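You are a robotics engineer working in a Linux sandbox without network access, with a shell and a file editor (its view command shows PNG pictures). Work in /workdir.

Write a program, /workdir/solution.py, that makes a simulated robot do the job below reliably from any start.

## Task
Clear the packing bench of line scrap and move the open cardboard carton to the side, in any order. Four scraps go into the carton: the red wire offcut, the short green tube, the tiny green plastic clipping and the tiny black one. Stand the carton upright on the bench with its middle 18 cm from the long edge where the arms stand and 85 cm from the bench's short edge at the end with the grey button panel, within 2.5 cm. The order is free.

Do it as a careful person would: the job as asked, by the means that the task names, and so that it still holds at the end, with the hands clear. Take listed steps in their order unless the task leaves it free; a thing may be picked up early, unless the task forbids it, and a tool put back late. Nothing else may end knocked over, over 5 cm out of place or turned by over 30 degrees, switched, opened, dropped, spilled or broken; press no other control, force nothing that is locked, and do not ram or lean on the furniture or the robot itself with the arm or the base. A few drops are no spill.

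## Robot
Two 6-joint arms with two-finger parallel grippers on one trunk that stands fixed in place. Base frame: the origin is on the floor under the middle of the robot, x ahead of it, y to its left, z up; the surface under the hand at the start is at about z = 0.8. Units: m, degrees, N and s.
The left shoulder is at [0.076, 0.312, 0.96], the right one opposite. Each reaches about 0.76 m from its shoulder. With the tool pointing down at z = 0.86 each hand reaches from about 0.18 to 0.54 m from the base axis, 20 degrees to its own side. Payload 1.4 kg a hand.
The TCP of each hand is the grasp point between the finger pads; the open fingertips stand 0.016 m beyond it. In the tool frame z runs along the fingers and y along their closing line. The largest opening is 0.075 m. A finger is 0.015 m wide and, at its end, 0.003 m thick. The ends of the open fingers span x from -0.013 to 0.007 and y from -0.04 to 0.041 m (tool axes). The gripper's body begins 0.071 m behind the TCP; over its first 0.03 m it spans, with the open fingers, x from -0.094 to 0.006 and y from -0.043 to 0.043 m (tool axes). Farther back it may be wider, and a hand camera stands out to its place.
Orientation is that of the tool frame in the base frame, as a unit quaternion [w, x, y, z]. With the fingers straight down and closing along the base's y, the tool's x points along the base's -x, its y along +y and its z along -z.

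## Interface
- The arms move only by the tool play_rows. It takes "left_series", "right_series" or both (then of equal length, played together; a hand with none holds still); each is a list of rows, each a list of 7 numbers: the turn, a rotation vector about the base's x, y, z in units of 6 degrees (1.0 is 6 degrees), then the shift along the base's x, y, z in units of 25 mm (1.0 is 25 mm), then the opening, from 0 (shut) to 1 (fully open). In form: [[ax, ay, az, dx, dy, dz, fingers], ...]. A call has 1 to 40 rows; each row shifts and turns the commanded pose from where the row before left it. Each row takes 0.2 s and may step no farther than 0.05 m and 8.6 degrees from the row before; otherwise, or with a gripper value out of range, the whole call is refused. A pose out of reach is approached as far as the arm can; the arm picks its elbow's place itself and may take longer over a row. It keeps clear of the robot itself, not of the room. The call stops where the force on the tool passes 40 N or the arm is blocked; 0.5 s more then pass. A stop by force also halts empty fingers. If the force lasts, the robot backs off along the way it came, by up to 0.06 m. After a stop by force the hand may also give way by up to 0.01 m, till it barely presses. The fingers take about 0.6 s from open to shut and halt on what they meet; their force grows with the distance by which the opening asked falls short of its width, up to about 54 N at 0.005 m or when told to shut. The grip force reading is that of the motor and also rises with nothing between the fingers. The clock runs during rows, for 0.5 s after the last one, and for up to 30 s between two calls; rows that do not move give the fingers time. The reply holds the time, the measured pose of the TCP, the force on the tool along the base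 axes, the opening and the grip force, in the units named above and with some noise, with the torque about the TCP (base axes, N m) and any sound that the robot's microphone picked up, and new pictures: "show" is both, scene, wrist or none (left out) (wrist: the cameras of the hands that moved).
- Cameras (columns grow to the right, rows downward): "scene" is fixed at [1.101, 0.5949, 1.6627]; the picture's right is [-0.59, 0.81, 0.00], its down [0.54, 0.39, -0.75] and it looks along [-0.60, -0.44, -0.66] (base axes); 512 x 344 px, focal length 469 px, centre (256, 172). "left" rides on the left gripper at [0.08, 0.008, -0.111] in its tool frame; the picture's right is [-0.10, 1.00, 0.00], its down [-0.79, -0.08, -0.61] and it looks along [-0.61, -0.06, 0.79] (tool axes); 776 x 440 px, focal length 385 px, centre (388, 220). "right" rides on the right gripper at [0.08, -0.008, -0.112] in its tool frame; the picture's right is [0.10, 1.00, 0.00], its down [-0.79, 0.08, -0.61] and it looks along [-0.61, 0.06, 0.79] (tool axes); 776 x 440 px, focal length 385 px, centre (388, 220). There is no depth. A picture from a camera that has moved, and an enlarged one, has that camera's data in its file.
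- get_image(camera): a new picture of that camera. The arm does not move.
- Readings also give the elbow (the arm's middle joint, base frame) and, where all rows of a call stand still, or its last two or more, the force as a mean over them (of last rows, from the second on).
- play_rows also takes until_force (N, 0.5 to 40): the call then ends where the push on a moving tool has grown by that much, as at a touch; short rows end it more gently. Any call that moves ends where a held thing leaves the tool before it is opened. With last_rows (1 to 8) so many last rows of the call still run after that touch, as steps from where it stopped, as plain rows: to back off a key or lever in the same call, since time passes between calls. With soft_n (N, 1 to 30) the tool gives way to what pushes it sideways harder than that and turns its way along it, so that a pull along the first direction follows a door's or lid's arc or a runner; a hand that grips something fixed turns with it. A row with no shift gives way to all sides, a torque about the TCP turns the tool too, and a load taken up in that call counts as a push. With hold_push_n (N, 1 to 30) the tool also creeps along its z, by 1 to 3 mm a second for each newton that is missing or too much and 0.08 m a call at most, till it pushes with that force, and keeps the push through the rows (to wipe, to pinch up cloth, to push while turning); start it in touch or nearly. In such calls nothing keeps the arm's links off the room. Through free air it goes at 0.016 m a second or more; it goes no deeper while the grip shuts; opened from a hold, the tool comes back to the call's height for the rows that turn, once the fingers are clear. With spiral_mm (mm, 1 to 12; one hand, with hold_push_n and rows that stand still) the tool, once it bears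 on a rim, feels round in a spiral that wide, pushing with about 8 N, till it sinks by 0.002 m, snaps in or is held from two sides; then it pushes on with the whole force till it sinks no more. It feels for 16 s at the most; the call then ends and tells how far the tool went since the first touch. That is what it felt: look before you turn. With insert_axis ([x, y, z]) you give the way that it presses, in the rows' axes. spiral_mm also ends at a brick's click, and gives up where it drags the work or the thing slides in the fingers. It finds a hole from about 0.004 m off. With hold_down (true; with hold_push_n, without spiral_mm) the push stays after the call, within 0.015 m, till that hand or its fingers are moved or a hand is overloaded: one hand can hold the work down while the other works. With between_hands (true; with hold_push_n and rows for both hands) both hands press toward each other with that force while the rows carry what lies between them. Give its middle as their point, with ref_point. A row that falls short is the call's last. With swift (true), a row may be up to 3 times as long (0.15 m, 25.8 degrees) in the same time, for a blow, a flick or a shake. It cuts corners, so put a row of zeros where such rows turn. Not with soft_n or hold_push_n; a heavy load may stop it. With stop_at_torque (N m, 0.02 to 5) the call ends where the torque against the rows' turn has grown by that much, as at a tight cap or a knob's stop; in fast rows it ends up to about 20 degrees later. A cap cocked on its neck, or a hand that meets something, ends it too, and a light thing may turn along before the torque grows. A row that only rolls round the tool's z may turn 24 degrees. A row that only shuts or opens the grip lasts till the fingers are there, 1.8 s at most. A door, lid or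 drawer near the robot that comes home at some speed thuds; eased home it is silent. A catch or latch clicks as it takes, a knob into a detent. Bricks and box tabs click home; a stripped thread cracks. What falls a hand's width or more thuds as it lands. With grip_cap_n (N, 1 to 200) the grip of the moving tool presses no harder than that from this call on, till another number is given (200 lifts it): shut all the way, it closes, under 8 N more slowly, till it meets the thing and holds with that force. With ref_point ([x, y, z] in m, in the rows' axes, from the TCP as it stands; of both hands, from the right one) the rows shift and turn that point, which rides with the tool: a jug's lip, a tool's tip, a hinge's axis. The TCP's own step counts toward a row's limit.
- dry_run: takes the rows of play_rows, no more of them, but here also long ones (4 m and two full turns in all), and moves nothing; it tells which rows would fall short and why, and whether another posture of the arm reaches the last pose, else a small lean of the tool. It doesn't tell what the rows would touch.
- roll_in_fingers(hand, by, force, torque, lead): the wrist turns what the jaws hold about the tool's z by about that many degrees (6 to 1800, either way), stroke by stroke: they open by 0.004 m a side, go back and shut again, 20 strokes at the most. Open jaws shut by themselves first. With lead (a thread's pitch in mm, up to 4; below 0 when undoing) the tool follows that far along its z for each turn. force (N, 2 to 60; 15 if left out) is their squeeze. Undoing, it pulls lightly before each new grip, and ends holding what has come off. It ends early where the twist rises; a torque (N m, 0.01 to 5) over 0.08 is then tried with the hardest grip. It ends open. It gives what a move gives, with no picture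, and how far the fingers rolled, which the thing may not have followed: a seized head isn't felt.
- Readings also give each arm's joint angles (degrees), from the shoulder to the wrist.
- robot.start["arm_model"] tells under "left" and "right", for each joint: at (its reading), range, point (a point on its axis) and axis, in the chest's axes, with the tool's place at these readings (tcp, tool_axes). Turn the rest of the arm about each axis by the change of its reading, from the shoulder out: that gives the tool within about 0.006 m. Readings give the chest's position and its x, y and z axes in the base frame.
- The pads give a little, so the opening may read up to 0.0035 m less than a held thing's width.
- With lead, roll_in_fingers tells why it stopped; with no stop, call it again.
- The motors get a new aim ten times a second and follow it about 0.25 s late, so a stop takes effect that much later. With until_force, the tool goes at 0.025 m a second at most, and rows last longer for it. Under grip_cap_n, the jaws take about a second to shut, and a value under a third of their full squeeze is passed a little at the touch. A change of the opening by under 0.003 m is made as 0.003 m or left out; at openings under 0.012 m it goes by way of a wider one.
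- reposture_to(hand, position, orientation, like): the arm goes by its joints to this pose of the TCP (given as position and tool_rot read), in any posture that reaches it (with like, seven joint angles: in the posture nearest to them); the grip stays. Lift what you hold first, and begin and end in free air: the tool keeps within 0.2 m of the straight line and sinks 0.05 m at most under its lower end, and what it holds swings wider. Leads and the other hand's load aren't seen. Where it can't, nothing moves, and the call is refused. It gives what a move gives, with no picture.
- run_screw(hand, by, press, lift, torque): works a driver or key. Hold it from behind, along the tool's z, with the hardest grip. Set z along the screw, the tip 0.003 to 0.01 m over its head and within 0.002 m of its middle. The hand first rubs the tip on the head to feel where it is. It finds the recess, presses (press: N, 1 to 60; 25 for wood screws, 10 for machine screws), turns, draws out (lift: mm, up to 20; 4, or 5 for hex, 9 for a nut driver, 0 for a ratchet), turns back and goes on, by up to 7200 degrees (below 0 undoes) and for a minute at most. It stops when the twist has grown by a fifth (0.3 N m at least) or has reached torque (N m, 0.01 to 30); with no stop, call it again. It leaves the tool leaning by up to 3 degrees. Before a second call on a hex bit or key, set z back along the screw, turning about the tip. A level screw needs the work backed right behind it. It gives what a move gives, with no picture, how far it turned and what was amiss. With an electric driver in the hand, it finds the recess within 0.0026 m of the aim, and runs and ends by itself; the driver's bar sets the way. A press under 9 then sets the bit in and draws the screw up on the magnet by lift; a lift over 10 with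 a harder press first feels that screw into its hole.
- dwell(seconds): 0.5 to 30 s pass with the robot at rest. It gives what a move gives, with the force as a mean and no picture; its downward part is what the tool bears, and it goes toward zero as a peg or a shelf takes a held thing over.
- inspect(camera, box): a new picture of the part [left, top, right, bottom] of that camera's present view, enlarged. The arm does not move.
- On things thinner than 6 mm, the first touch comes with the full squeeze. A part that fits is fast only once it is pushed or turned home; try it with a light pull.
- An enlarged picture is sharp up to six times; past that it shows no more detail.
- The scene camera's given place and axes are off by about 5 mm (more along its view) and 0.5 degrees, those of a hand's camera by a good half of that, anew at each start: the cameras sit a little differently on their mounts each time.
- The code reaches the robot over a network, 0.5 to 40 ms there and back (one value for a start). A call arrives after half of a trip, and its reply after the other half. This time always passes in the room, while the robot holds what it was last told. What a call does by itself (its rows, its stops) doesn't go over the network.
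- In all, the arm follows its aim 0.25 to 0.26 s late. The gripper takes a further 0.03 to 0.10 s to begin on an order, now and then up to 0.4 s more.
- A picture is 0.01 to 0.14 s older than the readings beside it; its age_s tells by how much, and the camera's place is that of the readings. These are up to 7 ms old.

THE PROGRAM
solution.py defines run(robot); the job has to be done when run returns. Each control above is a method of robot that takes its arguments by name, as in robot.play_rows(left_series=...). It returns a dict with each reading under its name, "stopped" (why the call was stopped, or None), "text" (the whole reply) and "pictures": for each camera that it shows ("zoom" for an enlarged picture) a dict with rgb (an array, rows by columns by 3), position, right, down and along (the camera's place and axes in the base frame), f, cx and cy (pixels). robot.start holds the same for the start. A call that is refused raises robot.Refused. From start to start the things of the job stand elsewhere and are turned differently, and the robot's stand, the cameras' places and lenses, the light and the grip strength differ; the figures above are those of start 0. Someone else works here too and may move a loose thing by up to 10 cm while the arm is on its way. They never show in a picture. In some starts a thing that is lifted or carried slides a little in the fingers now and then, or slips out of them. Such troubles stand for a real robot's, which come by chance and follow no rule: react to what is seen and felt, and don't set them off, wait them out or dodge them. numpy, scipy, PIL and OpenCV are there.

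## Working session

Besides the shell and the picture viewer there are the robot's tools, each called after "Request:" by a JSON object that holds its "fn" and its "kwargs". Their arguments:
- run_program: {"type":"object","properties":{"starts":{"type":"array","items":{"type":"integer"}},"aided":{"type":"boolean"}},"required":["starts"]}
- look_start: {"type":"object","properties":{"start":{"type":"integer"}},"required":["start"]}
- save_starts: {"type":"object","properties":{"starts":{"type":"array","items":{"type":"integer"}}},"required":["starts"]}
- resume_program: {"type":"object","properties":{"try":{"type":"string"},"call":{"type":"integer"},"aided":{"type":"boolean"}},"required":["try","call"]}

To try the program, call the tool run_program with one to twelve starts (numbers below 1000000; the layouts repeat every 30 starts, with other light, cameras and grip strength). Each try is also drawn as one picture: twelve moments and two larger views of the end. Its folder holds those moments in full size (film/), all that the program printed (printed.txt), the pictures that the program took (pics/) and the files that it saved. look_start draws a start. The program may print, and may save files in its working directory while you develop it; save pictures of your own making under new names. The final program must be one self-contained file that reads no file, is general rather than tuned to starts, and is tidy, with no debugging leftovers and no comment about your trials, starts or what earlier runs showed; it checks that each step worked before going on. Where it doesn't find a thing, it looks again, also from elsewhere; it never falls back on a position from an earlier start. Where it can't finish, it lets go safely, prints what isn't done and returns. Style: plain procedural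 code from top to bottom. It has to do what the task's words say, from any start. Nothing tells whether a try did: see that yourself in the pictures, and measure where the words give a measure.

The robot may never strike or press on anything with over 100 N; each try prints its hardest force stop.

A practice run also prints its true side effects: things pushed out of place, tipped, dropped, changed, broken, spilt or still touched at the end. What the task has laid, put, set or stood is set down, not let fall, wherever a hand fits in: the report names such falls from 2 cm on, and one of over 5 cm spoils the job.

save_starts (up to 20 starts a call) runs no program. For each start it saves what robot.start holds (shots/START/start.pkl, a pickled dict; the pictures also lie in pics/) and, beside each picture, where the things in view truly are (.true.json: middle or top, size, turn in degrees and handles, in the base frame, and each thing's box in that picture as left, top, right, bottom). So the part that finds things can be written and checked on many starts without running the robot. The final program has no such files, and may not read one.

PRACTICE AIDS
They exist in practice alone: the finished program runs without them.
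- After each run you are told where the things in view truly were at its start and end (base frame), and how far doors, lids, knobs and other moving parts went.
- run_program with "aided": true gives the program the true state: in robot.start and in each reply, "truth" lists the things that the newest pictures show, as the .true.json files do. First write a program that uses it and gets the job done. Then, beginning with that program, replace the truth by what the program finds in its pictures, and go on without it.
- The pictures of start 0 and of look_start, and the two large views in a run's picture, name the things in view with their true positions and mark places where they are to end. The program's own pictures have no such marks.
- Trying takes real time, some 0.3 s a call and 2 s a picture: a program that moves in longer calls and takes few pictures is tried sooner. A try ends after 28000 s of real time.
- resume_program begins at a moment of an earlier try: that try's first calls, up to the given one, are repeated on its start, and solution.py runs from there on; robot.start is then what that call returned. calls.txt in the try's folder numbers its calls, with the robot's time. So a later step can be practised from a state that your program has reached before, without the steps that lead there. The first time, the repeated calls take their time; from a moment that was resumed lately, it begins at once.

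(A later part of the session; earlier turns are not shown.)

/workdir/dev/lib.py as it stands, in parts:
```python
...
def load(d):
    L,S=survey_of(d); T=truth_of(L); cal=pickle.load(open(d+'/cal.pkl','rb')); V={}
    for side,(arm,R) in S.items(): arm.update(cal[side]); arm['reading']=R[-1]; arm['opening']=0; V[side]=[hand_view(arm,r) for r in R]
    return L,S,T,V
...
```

View /workdir/view/ends.png

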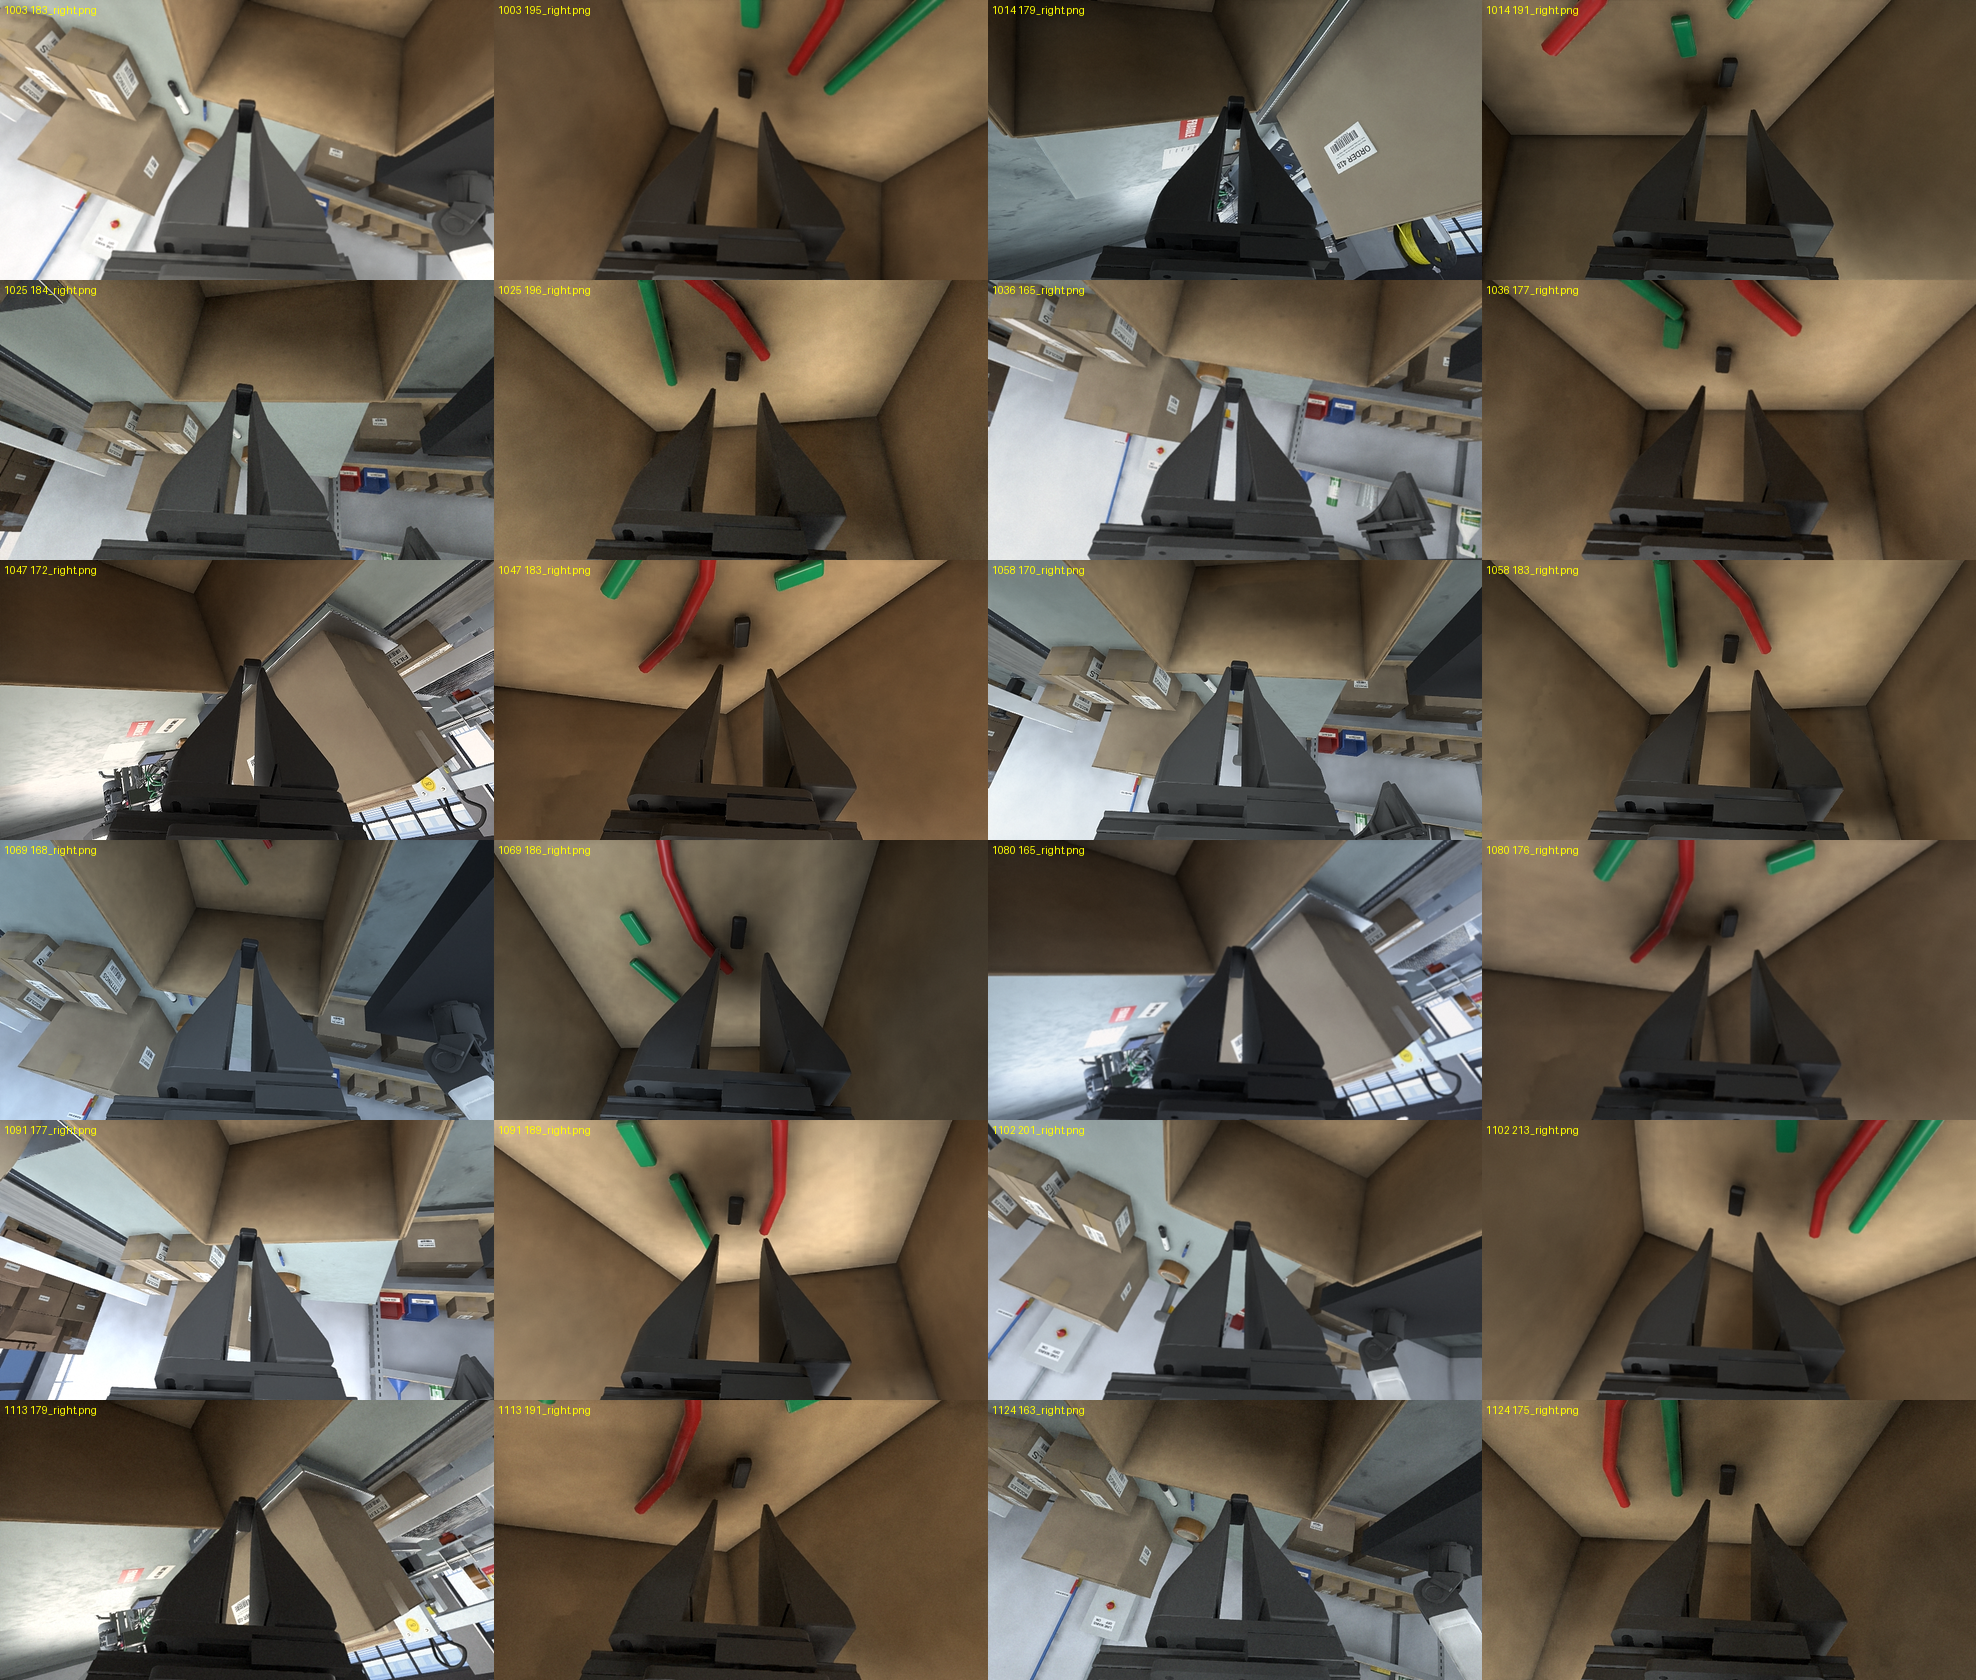

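```bash
cd /workdir && cat > dev/t32.py <<'EOF'
# every close picture (camera low) of a run, small
import glob,sys,json
from PIL import Image,ImageDraw
rows=[]
for d in sorted(sum((glob.glob(p) for p in sys.argv[1:]),[])):
    fs=[f for f in sorted(glob.glob(d+'/pics/*.png')) if 'scene' not in f and not f.split('/')[-1].startswith('000') and json.load(open(f[:-3]+'json'))['position'][2]<1.05]
    row=[]
    for f in fs:
        im=Image.open(f).convert('RGB').crop((168,0,608,260)).resize((198,117),Image.LANCZOS)
        ImageDraw.Draw(im).text((2,104),d.split('start')[1]+' '+f.split('/')[-1][:5],fill=(255,255,0)); row.append(im)
    rows.append(row)
S=Image.new('RGB',(198*max(map(len,rows)),117*len(rows)))
for j,row in enumerate(rows):
    for i,t in enumerate(row): S.paste(t,(198*i,117*j))
S.save('view/ends.png')
EOF
python3 dev/t32.py runs/016_start1025 runs/016_start1058 runs/016_start1124
```

```text
(no output)
```

View /workdir/view/ends.png

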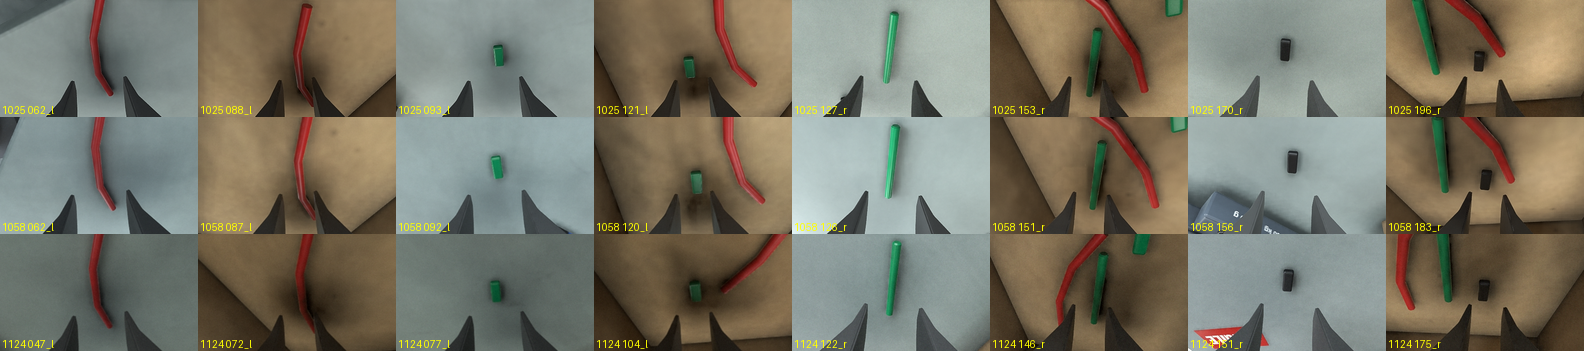

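Request:
{"fn": "run_program", "kwargs": {"starts": [2011,2042,2074,2106,2137,2169,2200,2232,2265,2297,2328,2360], "aided": false}}

```text
start 2011: the program ran to its end; ended at 348 s after 170 calls; force stops 0; side effects: none; picture: runs/017_start2011/film.png
truly, at the start (base frame, m): red wire offcut middle [0.432, 0.553, 0.804], turned 93.0 degrees; open cardboard box middle [0.447, 0.048, 0.89], turned -90.0 degrees; packing bench top [0.73, 0.025, 0.8], turned -90.0 degrees; green tube offcut middle [0.433, -0.55, 0.804], turned 102.0 degrees; plastic clipping middle [0.523, -0.544, 0.803], turned 91.0 degrees; pen middle [0.63, 0.5, 0.805], turned -96.0 degrees; marker pen middle [0.7, 0.48, 0.809], turned -82.0 degrees; packing tape roll middle [0.66, 0.7, 0.824], turned -90.0 degrees; shipping label middle [0.64, -0.64, 0.801], turned -85.0 degrees
truly, at the end (base frame, m): red wire offcut middle [0.508, -0.169, 0.81], turned -81.0 degrees; open cardboard box middle [0.495, -0.144, 0.89], turned -90.0 degrees; plastic clipping middle [0.533, -0.147, 0.809], turned -75.0 degrees; packing bench top [0.73, 0.025, 0.8], turned -90.0 degrees; green tube offcut middle [0.468, -0.139, 0.81], turned -102.0 degrees; plastic clipping middle [0.532, -0.083, 0.809], turned -85.0 degrees
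truly, parts that move: barcode scanner trigger turns from 0 (shut) to 12 (open) degrees: -0 at the start, -0 to -0 on the way, -0 at the end; tare key slides from 0 (shut) to 2 (open) mm: -0 at the start, -0 to -0 on the way, -0 at the end
Done: the four scraps lie in the carton, and the carton stands at its place.

start 2042: the program ran to its end; ended at 338 s after 175 calls; force stops 0; side effects: none; picture: runs/017_start2042/film.png
truly, at the start (base frame, m): red wire offcut middle [0.579, 0.513, 0.804], turned 86.0 degrees; open cardboard box middle [0.55, 0.038, 0.89], turned -90.0 degrees; plastic clipping middle [0.588, 0.376, 0.803], turned -106.0 degrees; packing bench top [0.83, 0.025, 0.8], turned -90.0 degrees; green tube offcut middle [0.624, -0.506, 0.804], turned 63.0 degrees; plastic clipping middle [0.567, -0.544, 0.803], turned 100.0 degrees; pen middle [0.73, 0.5, 0.805], turned -96.0 degrees; marker pen middle [0.8, 0.48, 0.809], turned -82.0 degrees
truly, at the end (base frame, m): red wire offcut middle [0.641, -0.14, 0.81], turned -75.0 degrees; open cardboard box middle [0.593, -0.144, 0.89], turned -90.0 degrees; plastic clipping middle [0.601, -0.198, 0.809], turned 112.0 degrees; packing bench top [0.83, 0.025, 0.8], turned -90.0 degrees; green tube offcut middle [0.598, -0.142, 0.81], turned 72.0 degrees
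truly, parts that move: tare key slides from 0 (shut) to 2 (open) mm: -0 at the start, -0 to -0 on the way, -0 at the end
Done: the four scraps lie in the carton, and the carton stands at its place.

start 2074: the program ran to its end; ended at 360 s after 176 calls; force stops 0; side effects: none; picture: runs/017_start2074/film.png
truly, at the start (base frame, m): red wire offcut middle [0.397, 0.414, 0.804], turned -29.0 degrees; open cardboard box middle [0.611, 0.209, 0.89], turned -90.0 degrees; plastic clipping middle [0.524, 0.488, 0.803], turned -38.0 degrees; packing bench top [0.73, 0.075, 0.8], turned -90.0 degrees; green tube offcut middle [0.38, -0.309, 0.804], turned -16.0 degrees; pen middle [0.63, 0.55, 0.805], turned -96.0 degrees; shipping label middle [0.64, -0.59, 0.801], turned -85.0 degrees; packing tape roll middle [0.66, 0.75, 0.824], turned -90.0 degrees; marker pen middle [0.7, 0.53, 0.809], turned -82.0 degrees; shipping label middle [0.73, -0.58, 0.801], turned -94.0 degrees
truly, at the end (base frame, m): red wire offcut middle [0.51, -0.1, 0.81], turned -61.0 degrees; open cardboard box middle [0.496, -0.102, 0.89], turned -90.0 degrees; plastic clipping middle [0.474, -0.13, 0.809], turned -78.0 degrees; packing bench top [0.73, 0.075, 0.8], turned -90.0 degrees
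truly, parts that move: barcode scanner trigger turns from 0 (shut) to 12 (open) degrees: -0 at the start, -0 to -0 on the way, -0 at the end; tare key slides from 0 (shut) to 2 (open) mm: -0 at the start, -0 to -0 on the way, -0 at the end
Done: the four scraps lie in the carton, and the carton stands at its place.

start 2106: the program ran to its end; ended at 338 s after 168 calls; force stops 0; side effects: none; picture: runs/017_start2106/film.png
truly, at the start (base frame, m): red wire offcut middle [0.456, 0.474, 0.804], turned -90.0 degrees; open cardboard box middle [0.511, 0.151, 0.89], turned -90.0 degrees; plastic clipping middle [0.583, 0.508, 0.803], turned 166.0 degrees; packing bench top [0.73, 0.025, 0.8], turned -90.0 degrees; green tube offcut middle [0.354, -0.358, 0.804], turned 175.0 degrees; plastic clipping middle [0.437, -0.444, 0.803], turned -29.0 degrees; pen middle [0.63, 0.5, 0.805], turned -96.0 degrees; packing tape roll middle [0.66, 0.7, 0.824], turned -90.0 degrees; marker pen middle [0.7, 0.48, 0.809], turned -82.0 degrees; shipping label middle [0.64, -0.64, 0.801], turned -85.0 degrees
truly, at the end (base frame, m): red wire offcut middle [0.461, -0.176, 0.81], turned 97.0 degrees; open cardboard box middle [0.496, -0.148, 0.89], turned -89.0 degrees; plastic clipping middle [0.533, -0.175, 0.809], turned 109.0 degrees; green tube offcut middle [0.53, -0.123, 0.81], turned -98.0 degrees
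truly, parts that move: barcode scanner trigger turns from 0 (shut) to 12 (open) degrees: -0 at the start, -0 to -0 on the way, -0 at the end; tare key slides from 0 (shut) to 2 (open) mm: -0 at the start, -0 to -0 on the way, -0 at the end
Done: the four scraps lie in the carton, and the carton stands at its place.

start 2137: the program ran to its end; ended at 311 s after 159 calls; force stops 0; side effects: none; picture: runs/017_start2137/film.png
truly, at the start (base frame, m): red wire offcut middle [0.407, 0.509, 0.804], turned 4.0 degrees; open cardboard box middle [0.578, 0.194, 0.89], turned -90.0 degrees; plastic clipping middle [0.575, 0.464, 0.803], turned 174.0 degrees; green tube offcut middle [0.369, -0.34, 0.804], turned 142.0 degrees; plastic clipping middle [0.484, -0.408, 0.803], turned -62.0 degrees; shipping label middle [0.64, -0.59, 0.801], turned -85.0 degrees; pen middle [0.63, 0.55, 0.805], turned -96.0 degrees; shipping label middle [0.73, -0.58, 0.801], turned -94.0 degrees
truly, at the end (base frame, m): red wire offcut middle [0.546, -0.104, 0.81], turned -113.0 degrees; open cardboard box middle [0.499, -0.104, 0.89], turned -90.0 degrees; plastic clipping middle [0.507, -0.079, 0.809], turned -97.0 degrees; packing bench top [0.73, 0.075, 0.8], turned -90.0 degrees; green tube offcut middle [0.467, -0.133, 0.81], turned 104.0 degrees
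truly, parts that move: barcode scanner trigger turns from 0 (shut) to 12 (open) degrees: -0 at the start, -0 to -0 on the way, -0 at the end; tare key slides from 0 (shut) to 2 (open) mm: -0 at the start, -0 to -0 on the way, -0 at the end
Done: the four scraps lie in the carton, and the carton stands at its place.

start 2169: the program ran to its end; ended at 365 s after 188 calls; force stops 0; side effects: none; picture: runs/017_start2169/film.png
truly, at the start (base frame, m): red wire offcut middle [0.535, 0.487, 0.804], turned 160.0 degrees; open cardboard box middle [0.472, -0.056, 0.89], turned -90.0 degrees; plastic clipping middle [0.547, 0.377, 0.803], turned 45.0 degrees; packing bench top [0.78, -0.025, 0.8], turned -90.0 degrees; green tube offcut middle [0.514, -0.504, 0.804], turned 108.0 degrees; pen middle [0.68, 0.45, 0.805], turned -96.0 degrees; packing tape roll middle [0.71, 0.65, 0.824], turned -90.0 degrees
truly, at the end (base frame, m): red wire offcut middle [0.537, -0.216, 0.81], turned 95.0 degrees; open cardboard box middle [0.542, -0.188, 0.89], turned -90.0 degrees; plastic clipping middle [0.581, -0.246, 0.809], turned -68.0 degrees; packing bench top [0.78, -0.025, 0.8], turned -90.0 degrees
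truly, parts that move: barcode scanner trigger turns from 0 (shut) to 12 (open) degrees: -0 at the start, -0 to -0 on the way, -0 at the end; tare key slides from 0 (shut) to 2 (open) mm: -0 at the start, -0 to -0 on the way, -0 at the end
Done: the four scraps lie in the carton, and the carton stands at its place.

start 2200: the program ran to its end; ended at 309 s after 162 calls; force stops 0; side effects: none; picture: runs/017_start2200/film.png
truly, at the start (base frame, m): red wire offcut middle [0.385, 0.524, 0.804], turned 77.0 degrees; open cardboard box middle [0.51, 0.151, 0.89], turned -90.0 degrees; plastic clipping middle [0.549, 0.407, 0.803], turned 39.0 degrees; packing bench top [0.73, 0.025, 0.8], turned -90.0 degrees; green tube offcut middle [0.476, -0.466, 0.804], turned 165.0 degrees; pen middle [0.63, 0.5, 0.805], turned -96.0 degrees; packing tape roll middle [0.66, 0.7, 0.824], turned -90.0 degrees; shipping label middle [0.64, -0.64, 0.801], turned -85.0 degrees
truly, at the end (base frame, m): red wire offcut middle [0.473, -0.184, 0.81], turned -85.0 degrees; open cardboard box middle [0.496, -0.157, 0.89], turned -91.0 degrees; plastic clipping middle [0.53, -0.186, 0.809], turned -77.0 degrees; packing bench top [0.73, 0.025, 0.8], turned -90.0 degrees
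truly, parts that move: barcode scanner trigger turns from 0 (shut) to 12 (open) degrees: -0 at the start, -0 to -0 on the way, -0 at the end; tare key slides from 0 (shut) to 2 (open) mm: -0 at the start, -0 to -0 on the way, -0 at the end
Done: the four scraps lie in the carton, and the carton stands at its place.

start 2232: the program ran to its end; ended at 363 s after 175 calls; force stops 0; side effects: none; picture: runs/017_start2232/film.png
truly, at the start (base frame, m): red wire offcut middle [0.504, 0.264, 0.804], turned -115.0 degrees; open cardboard box middle [0.571, -0.016, 0.89], turned -90.0 degrees; plastic clipping middle [0.502, 0.411, 0.803], turned 37.0 degrees; green tube offcut middle [0.511, -0.454, 0.804], turned 110.0 degrees; pen middle [0.63, 0.45, 0.805], turned -96.0 degrees; marker pen middle [0.7, 0.43, 0.809], turned -82.0 degrees; packing tape roll middle [0.66, 0.65, 0.824], turned -90.0 degrees
truly, at the end (base frame, m): red wire offcut middle [0.511, -0.235, 0.81], turned -80.0 degrees; open cardboard box middle [0.493, -0.203, 0.89], turned -89.0 degrees; plastic clipping middle [0.469, -0.232, 0.809], turned -76.0 degrees
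truly, parts that move: barcode scanner trigger turns from 0 (shut) to 12 (open) degrees: -0 at the start, -0 to -0 on the way, -0 at the end; tare key slides from 0 (shut) to 2 (open) mm: -0 at the start, -0 to -0 on the way, -0 at the end
Done: the four scraps lie in the carton, and the carton stands at its place.

start 2265: the program ran to its end; ended at 343 s after 173 calls; force stops 0; side effects: none; picture: runs/017_start2265/film.png
truly, at the start (base frame, m): red wire offcut middle [0.407, 0.41, 0.804], turned 155.0 degrees; open cardboard box middle [0.504, 0.105, 0.89], turned -90.0 degrees; plastic clipping middle [0.522, 0.393, 0.803], turned -130.0 degrees; green tube offcut middle [0.324, -0.473, 0.804], turned -151.0 degrees; plastic clipping middle [0.418, -0.41, 0.803], turned -96.0 degrees; pen middle [0.58, 0.45, 0.805], turned -96.0 degrees; marker pen middle [0.65, 0.43, 0.809], turned -82.0 degrees; packing tape roll middle [0.61, 0.65, 0.824], turned -90.0 degrees; small cardboard box middle [0.82, 0.38, 0.845], turned -93.0 degrees
truly, at the end (base frame, m): red wire offcut middle [0.428, -0.173, 0.81], turned -107.0 degrees; open cardboard box middle [0.445, -0.197, 0.89], turned -90.0 degrees; plastic clipping middle [0.484, -0.221, 0.809], turned 98.0 degrees; green tube offcut middle [0.452, -0.165, 0.81], turned -121.0 degrees; plastic clipping middle [0.451, -0.252, 0.809], turned -62.0 degrees
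truly, parts that move: barcode scanner trigger turns from 0 (shut) to 12 (open) degrees: -0 at the start, -0 to -0 on the way, -0 at the end; tare key slides from 0 (shut) to 2 (open) mm: -0 at the start, -0 to -0 on the way, -0 at the end
Done: the four scraps lie in the carton, and the carton stands at its place.

start 2297: the program ran to its end; ended at 310 s after 158 calls; force stops 0; side effects: none; picture: runs/017_start2297/film.png
truly, at the start (base frame, m): red wire offcut middle [0.452, 0.538, 0.804], turned 144.0 degrees; open cardboard box middle [0.481, 0.004, 0.89], turned -90.0 degrees; green tube offcut middle [0.349, -0.561, 0.804], turned 103.0 degrees; plastic clipping middle [0.568, -0.444, 0.803], turned -144.0 degrees; pen middle [0.58, 0.5, 0.805], turned -96.0 degrees; marker pen middle [0.65, 0.48, 0.809], turned -82.0 degrees; packing tape roll middle [0.61, 0.7, 0.824], turned -90.0 degrees; shipping label middle [0.59, -0.64, 0.801], turned -85.0 degrees; shipping label middle [0.68, -0.63, 0.801], turned -94.0 degrees
truly, at the end (base frame, m): red wire offcut middle [0.473, -0.175, 0.81], turned 62.0 degrees; open cardboard box middle [0.445, -0.151, 0.89], turned -90.0 degrees; plastic clipping middle [0.42, -0.153, 0.809], turned -75.0 degrees
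truly, parts that move: barcode scanner trigger turns from 0 (shut) to 12 (open) degrees: -0 at the start, -0 to -0 on the way, -0 at the end; tare key slides from 0 (shut) to 2 (open) mm: -0 at the start, -0 to -0 on the way, -0 at the end
Done: the four scraps lie in the carton, and the carton stands at its place.

start 2328: the program ran to its end; ended at 308 s after 157 calls; force stops 0; side effects: none; picture: runs/017_start2328/film.png
truly, at the start (base frame, m): red wire offcut middle [0.392, 0.536, 0.804], turned 174.0 degrees; open cardboard box middle [0.438, 0.067, 0.89], turned -90.0 degrees; packing bench top [0.73, 0.075, 0.8], turned -90.0 degrees; green tube offcut middle [0.436, -0.442, 0.804], turned -5.0 degrees; plastic clipping middle [0.498, -0.493, 0.803], turned 2.0 degrees; pen middle [0.63, 0.55, 0.805], turned -96.0 degrees; tare key middle [0.745, -0.325, 0.85], slid to -0.0 (shut 0.0, open 0.002); marker pen middle [0.7, 0.53, 0.809], turned -82.0 degrees; shipping label middle [0.64, -0.59, 0.801], turned -85.0 degrees; packing tape roll middle [0.66, 0.75, 0.824], turned -90.0 degrees; shipping label middle [0.73, -0.58, 0.801], turned -94.0 degrees
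truly, at the end (base frame, m): red wire offcut middle [0.496, -0.131, 0.81], turned 104.0 degrees; open cardboard box middle [0.5, -0.103, 0.89], turned -90.0 degrees; plastic clipping middle [0.535, -0.082, 0.809], turned -115.0 degrees; packing bench top [0.73, 0.075, 0.8], turned -90.0 degrees; green tube offcut middle [0.469, -0.129, 0.81], turned -75.0 degrees
truly, parts that move: tare key slides from 0 (shut) to 2 (open) mm: -0 at the start, -0 to -0 on the way, -0 at the end; barcode scanner trigger turns from 0 (shut) to 12 (open) degrees: -0 at the start, -0 to -0 on the way, -0 at the end
Done: the four scraps lie in the carton, and the carton stands at its place.

start 2360: the program ran to its end; ended at 310 s after 162 calls; force stops 0; side effects: none; picture: runs/017_start2360/film.png
truly, at the start (base frame, m): red wire offcut middle [0.425, 0.588, 0.804], turned 56.0 degrees; open cardboard box middle [0.496, 0.032, 0.89], turned -90.0 degrees; plastic clipping middle [0.556, 0.438, 0.803], turned -173.0 degrees; packing bench top [0.73, 0.075, 0.8], turned -90.0 degrees; green tube offcut middle [0.476, -0.506, 0.804], turned 104.0 degrees; plastic clipping middle [0.379, -0.409, 0.803], turned -35.0 degrees; shipping label middle [0.64, -0.59, 0.801], turned -85.0 degrees; pen middle [0.63, 0.55, 0.805], turned -96.0 degrees; shipping label middle [0.73, -0.58, 0.801], turned -94.0 degrees; packing tape roll middle [0.66, 0.75, 0.824], turned -90.0 degrees
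truly, at the end (base frame, m): red wire offcut middle [0.499, -0.119, 0.81], turned -77.0 degrees; open cardboard box middle [0.494, -0.095, 0.89], turned -90.0 degrees; plastic clipping middle [0.531, -0.068, 0.809], turned -114.0 degrees; packing bench top [0.73, 0.075, 0.8], turned -90.0 degrees; green tube offcut middle [0.465, -0.121, 0.81], turned 105.0 degrees
truly, parts that move: barcode scanner trigger turns from 0 (shut) to 12 (open) degrees: -0 at the start, -0 to -0 on the way, -0 at the end; tare key slides from 0 (shut) to 2 (open) mm: -0 at the start, -0 to -0 on the way, -0 at the end
Done: the four scraps lie in the carton, and the carton stands at its place.
```

```bash
cd /workdir; python3 dev/t32.py 'runs/017*'; for d in runs/016* runs/017*; do echo -n "$(basename $d): "; grep -vc "play_rows$\|get_image$" $d/calls.txt; done | paste -sd' '; grep -hv "play_rows$\|get_image$" runs/01[67]*/calls.txt | sort | uniq -c | head
```

```text
016_start1003: 0 016_start1014: 0 016_start1025: 0 016_start1036: 0 016_start1047: 0 016_start1058: 0 016_start1069: 0 016_start1080: 0 016_start1091: 0 016_start1102: 0 016_start1113: 0 016_start1124: 0 017_start2011: 0 017_start2042: 0 017_start2074: 0 017_start2106: 0 017_start2137: 0 017_start2169: 0 017_start2200: 0 017_start2232: 0 017_start2265: 0 017_start2297: 0 017_start2328: 0 017_start2360: 0
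```

View /workdir/view/ends.png

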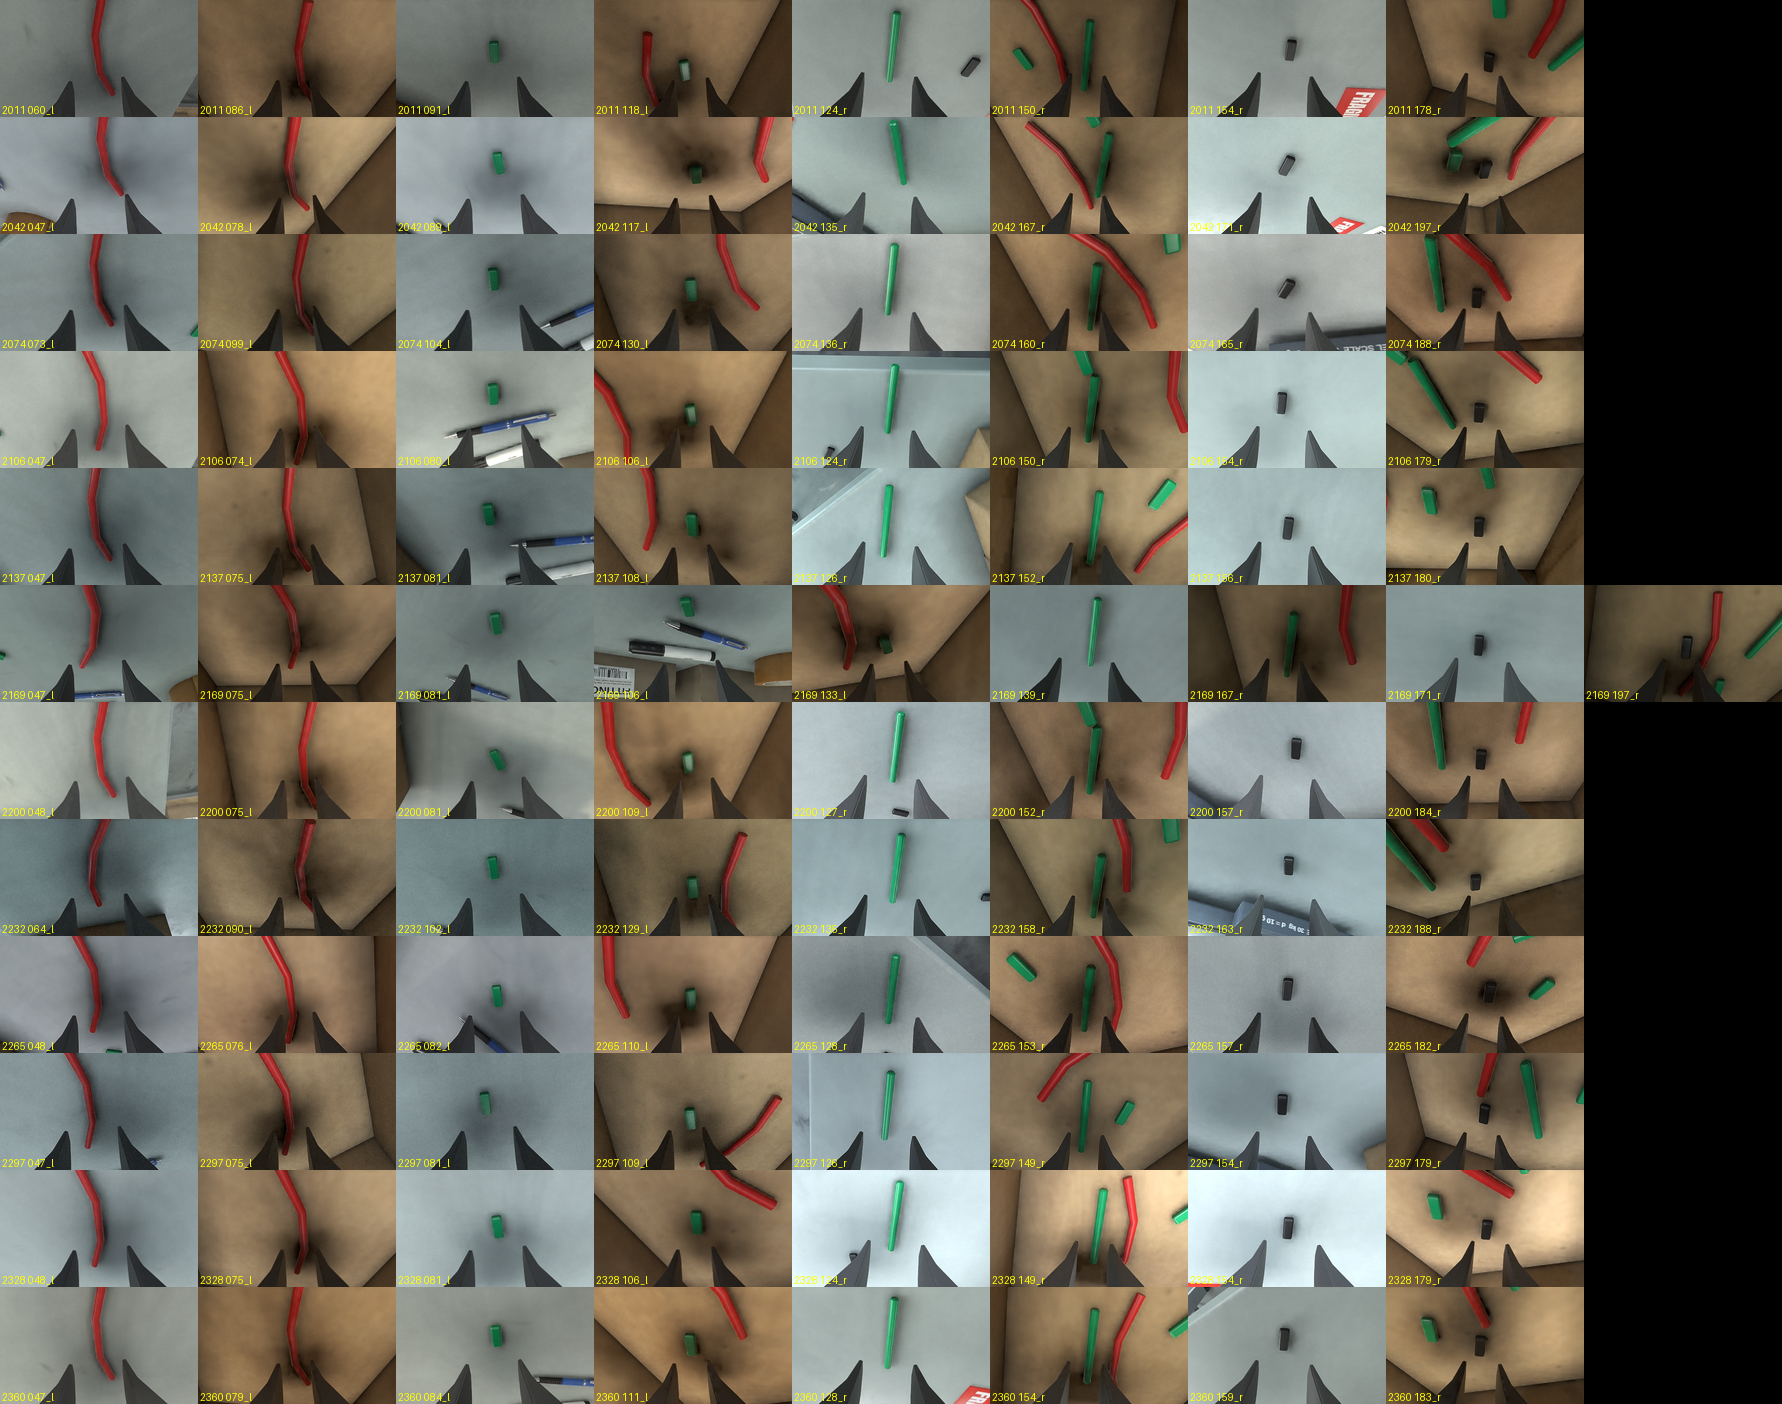

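```bash
cd /workdir && ls runs/017_start2169/pics | grep png | sed -n '38,56p' | paste -sd' '; sed -n '58,84p' runs/017_start2169/calls.txt | paste -sd';'; python3 - <<'EOF'
import glob,json
from PIL import Image,ImageDraw
fs=[f for f in sorted(glob.glob('/workdir/runs/017_start2169/pics/*.png')) if 78<=int(f.split('/')[-1][:3])<=106]
S=Image.new('RGB',(388*4,220*(-(-len(fs)//4))))
for i,f in enumerate(fs):
    im=Image.open(f).convert('RGB').resize((388,220)); ImageDraw.Draw(im).text((2,2),f.split('/')[-1],fill=(255,255,0)); S.paste(im,(388*(i%4),220*(i//4)))
S.save('/workdir/view/s.png')
EOF
```

```text
078_left.png 080_scene.png 081_left.png 098_left.png 099_left.png 101_left.png 102_left.png 103_left.png 105_scene.png 106_left.png 120_left.png 122_scene.png 133_left.png 137_right.png 138_scene.png 139_right.png 153_right.png 154_scene.png 167_right.png
58 134.7 s play_rows;59 137.8 s play_rows;60 143.2 s play_rows;61 143.2 s get_image;62 146.4 s play_rows;63 148.8 s play_rows;64 149.5 s play_rows;65 150.2 s play_rows;66 150.9 s play_rows;67 151.7 s play_rows;68 152.4 s play_rows;69 153.1 s play_rows;70 153.8 s play_rows;71 154.6 s play_rows;72 155.3 s play_rows;73 157.8 s play_rows;74 158.5 s play_rows;75 160.1 s play_rows;76 163.6 s play_rows;77 166.3 s play_rows;78 169.1 s play_rows;79 171.8 s play_rows;80 174.5 s play_rows;81 179.7 s play_rows;82 179.8 s get_image;83 183.0 s play_rows;84 185.3 s play_rows
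```

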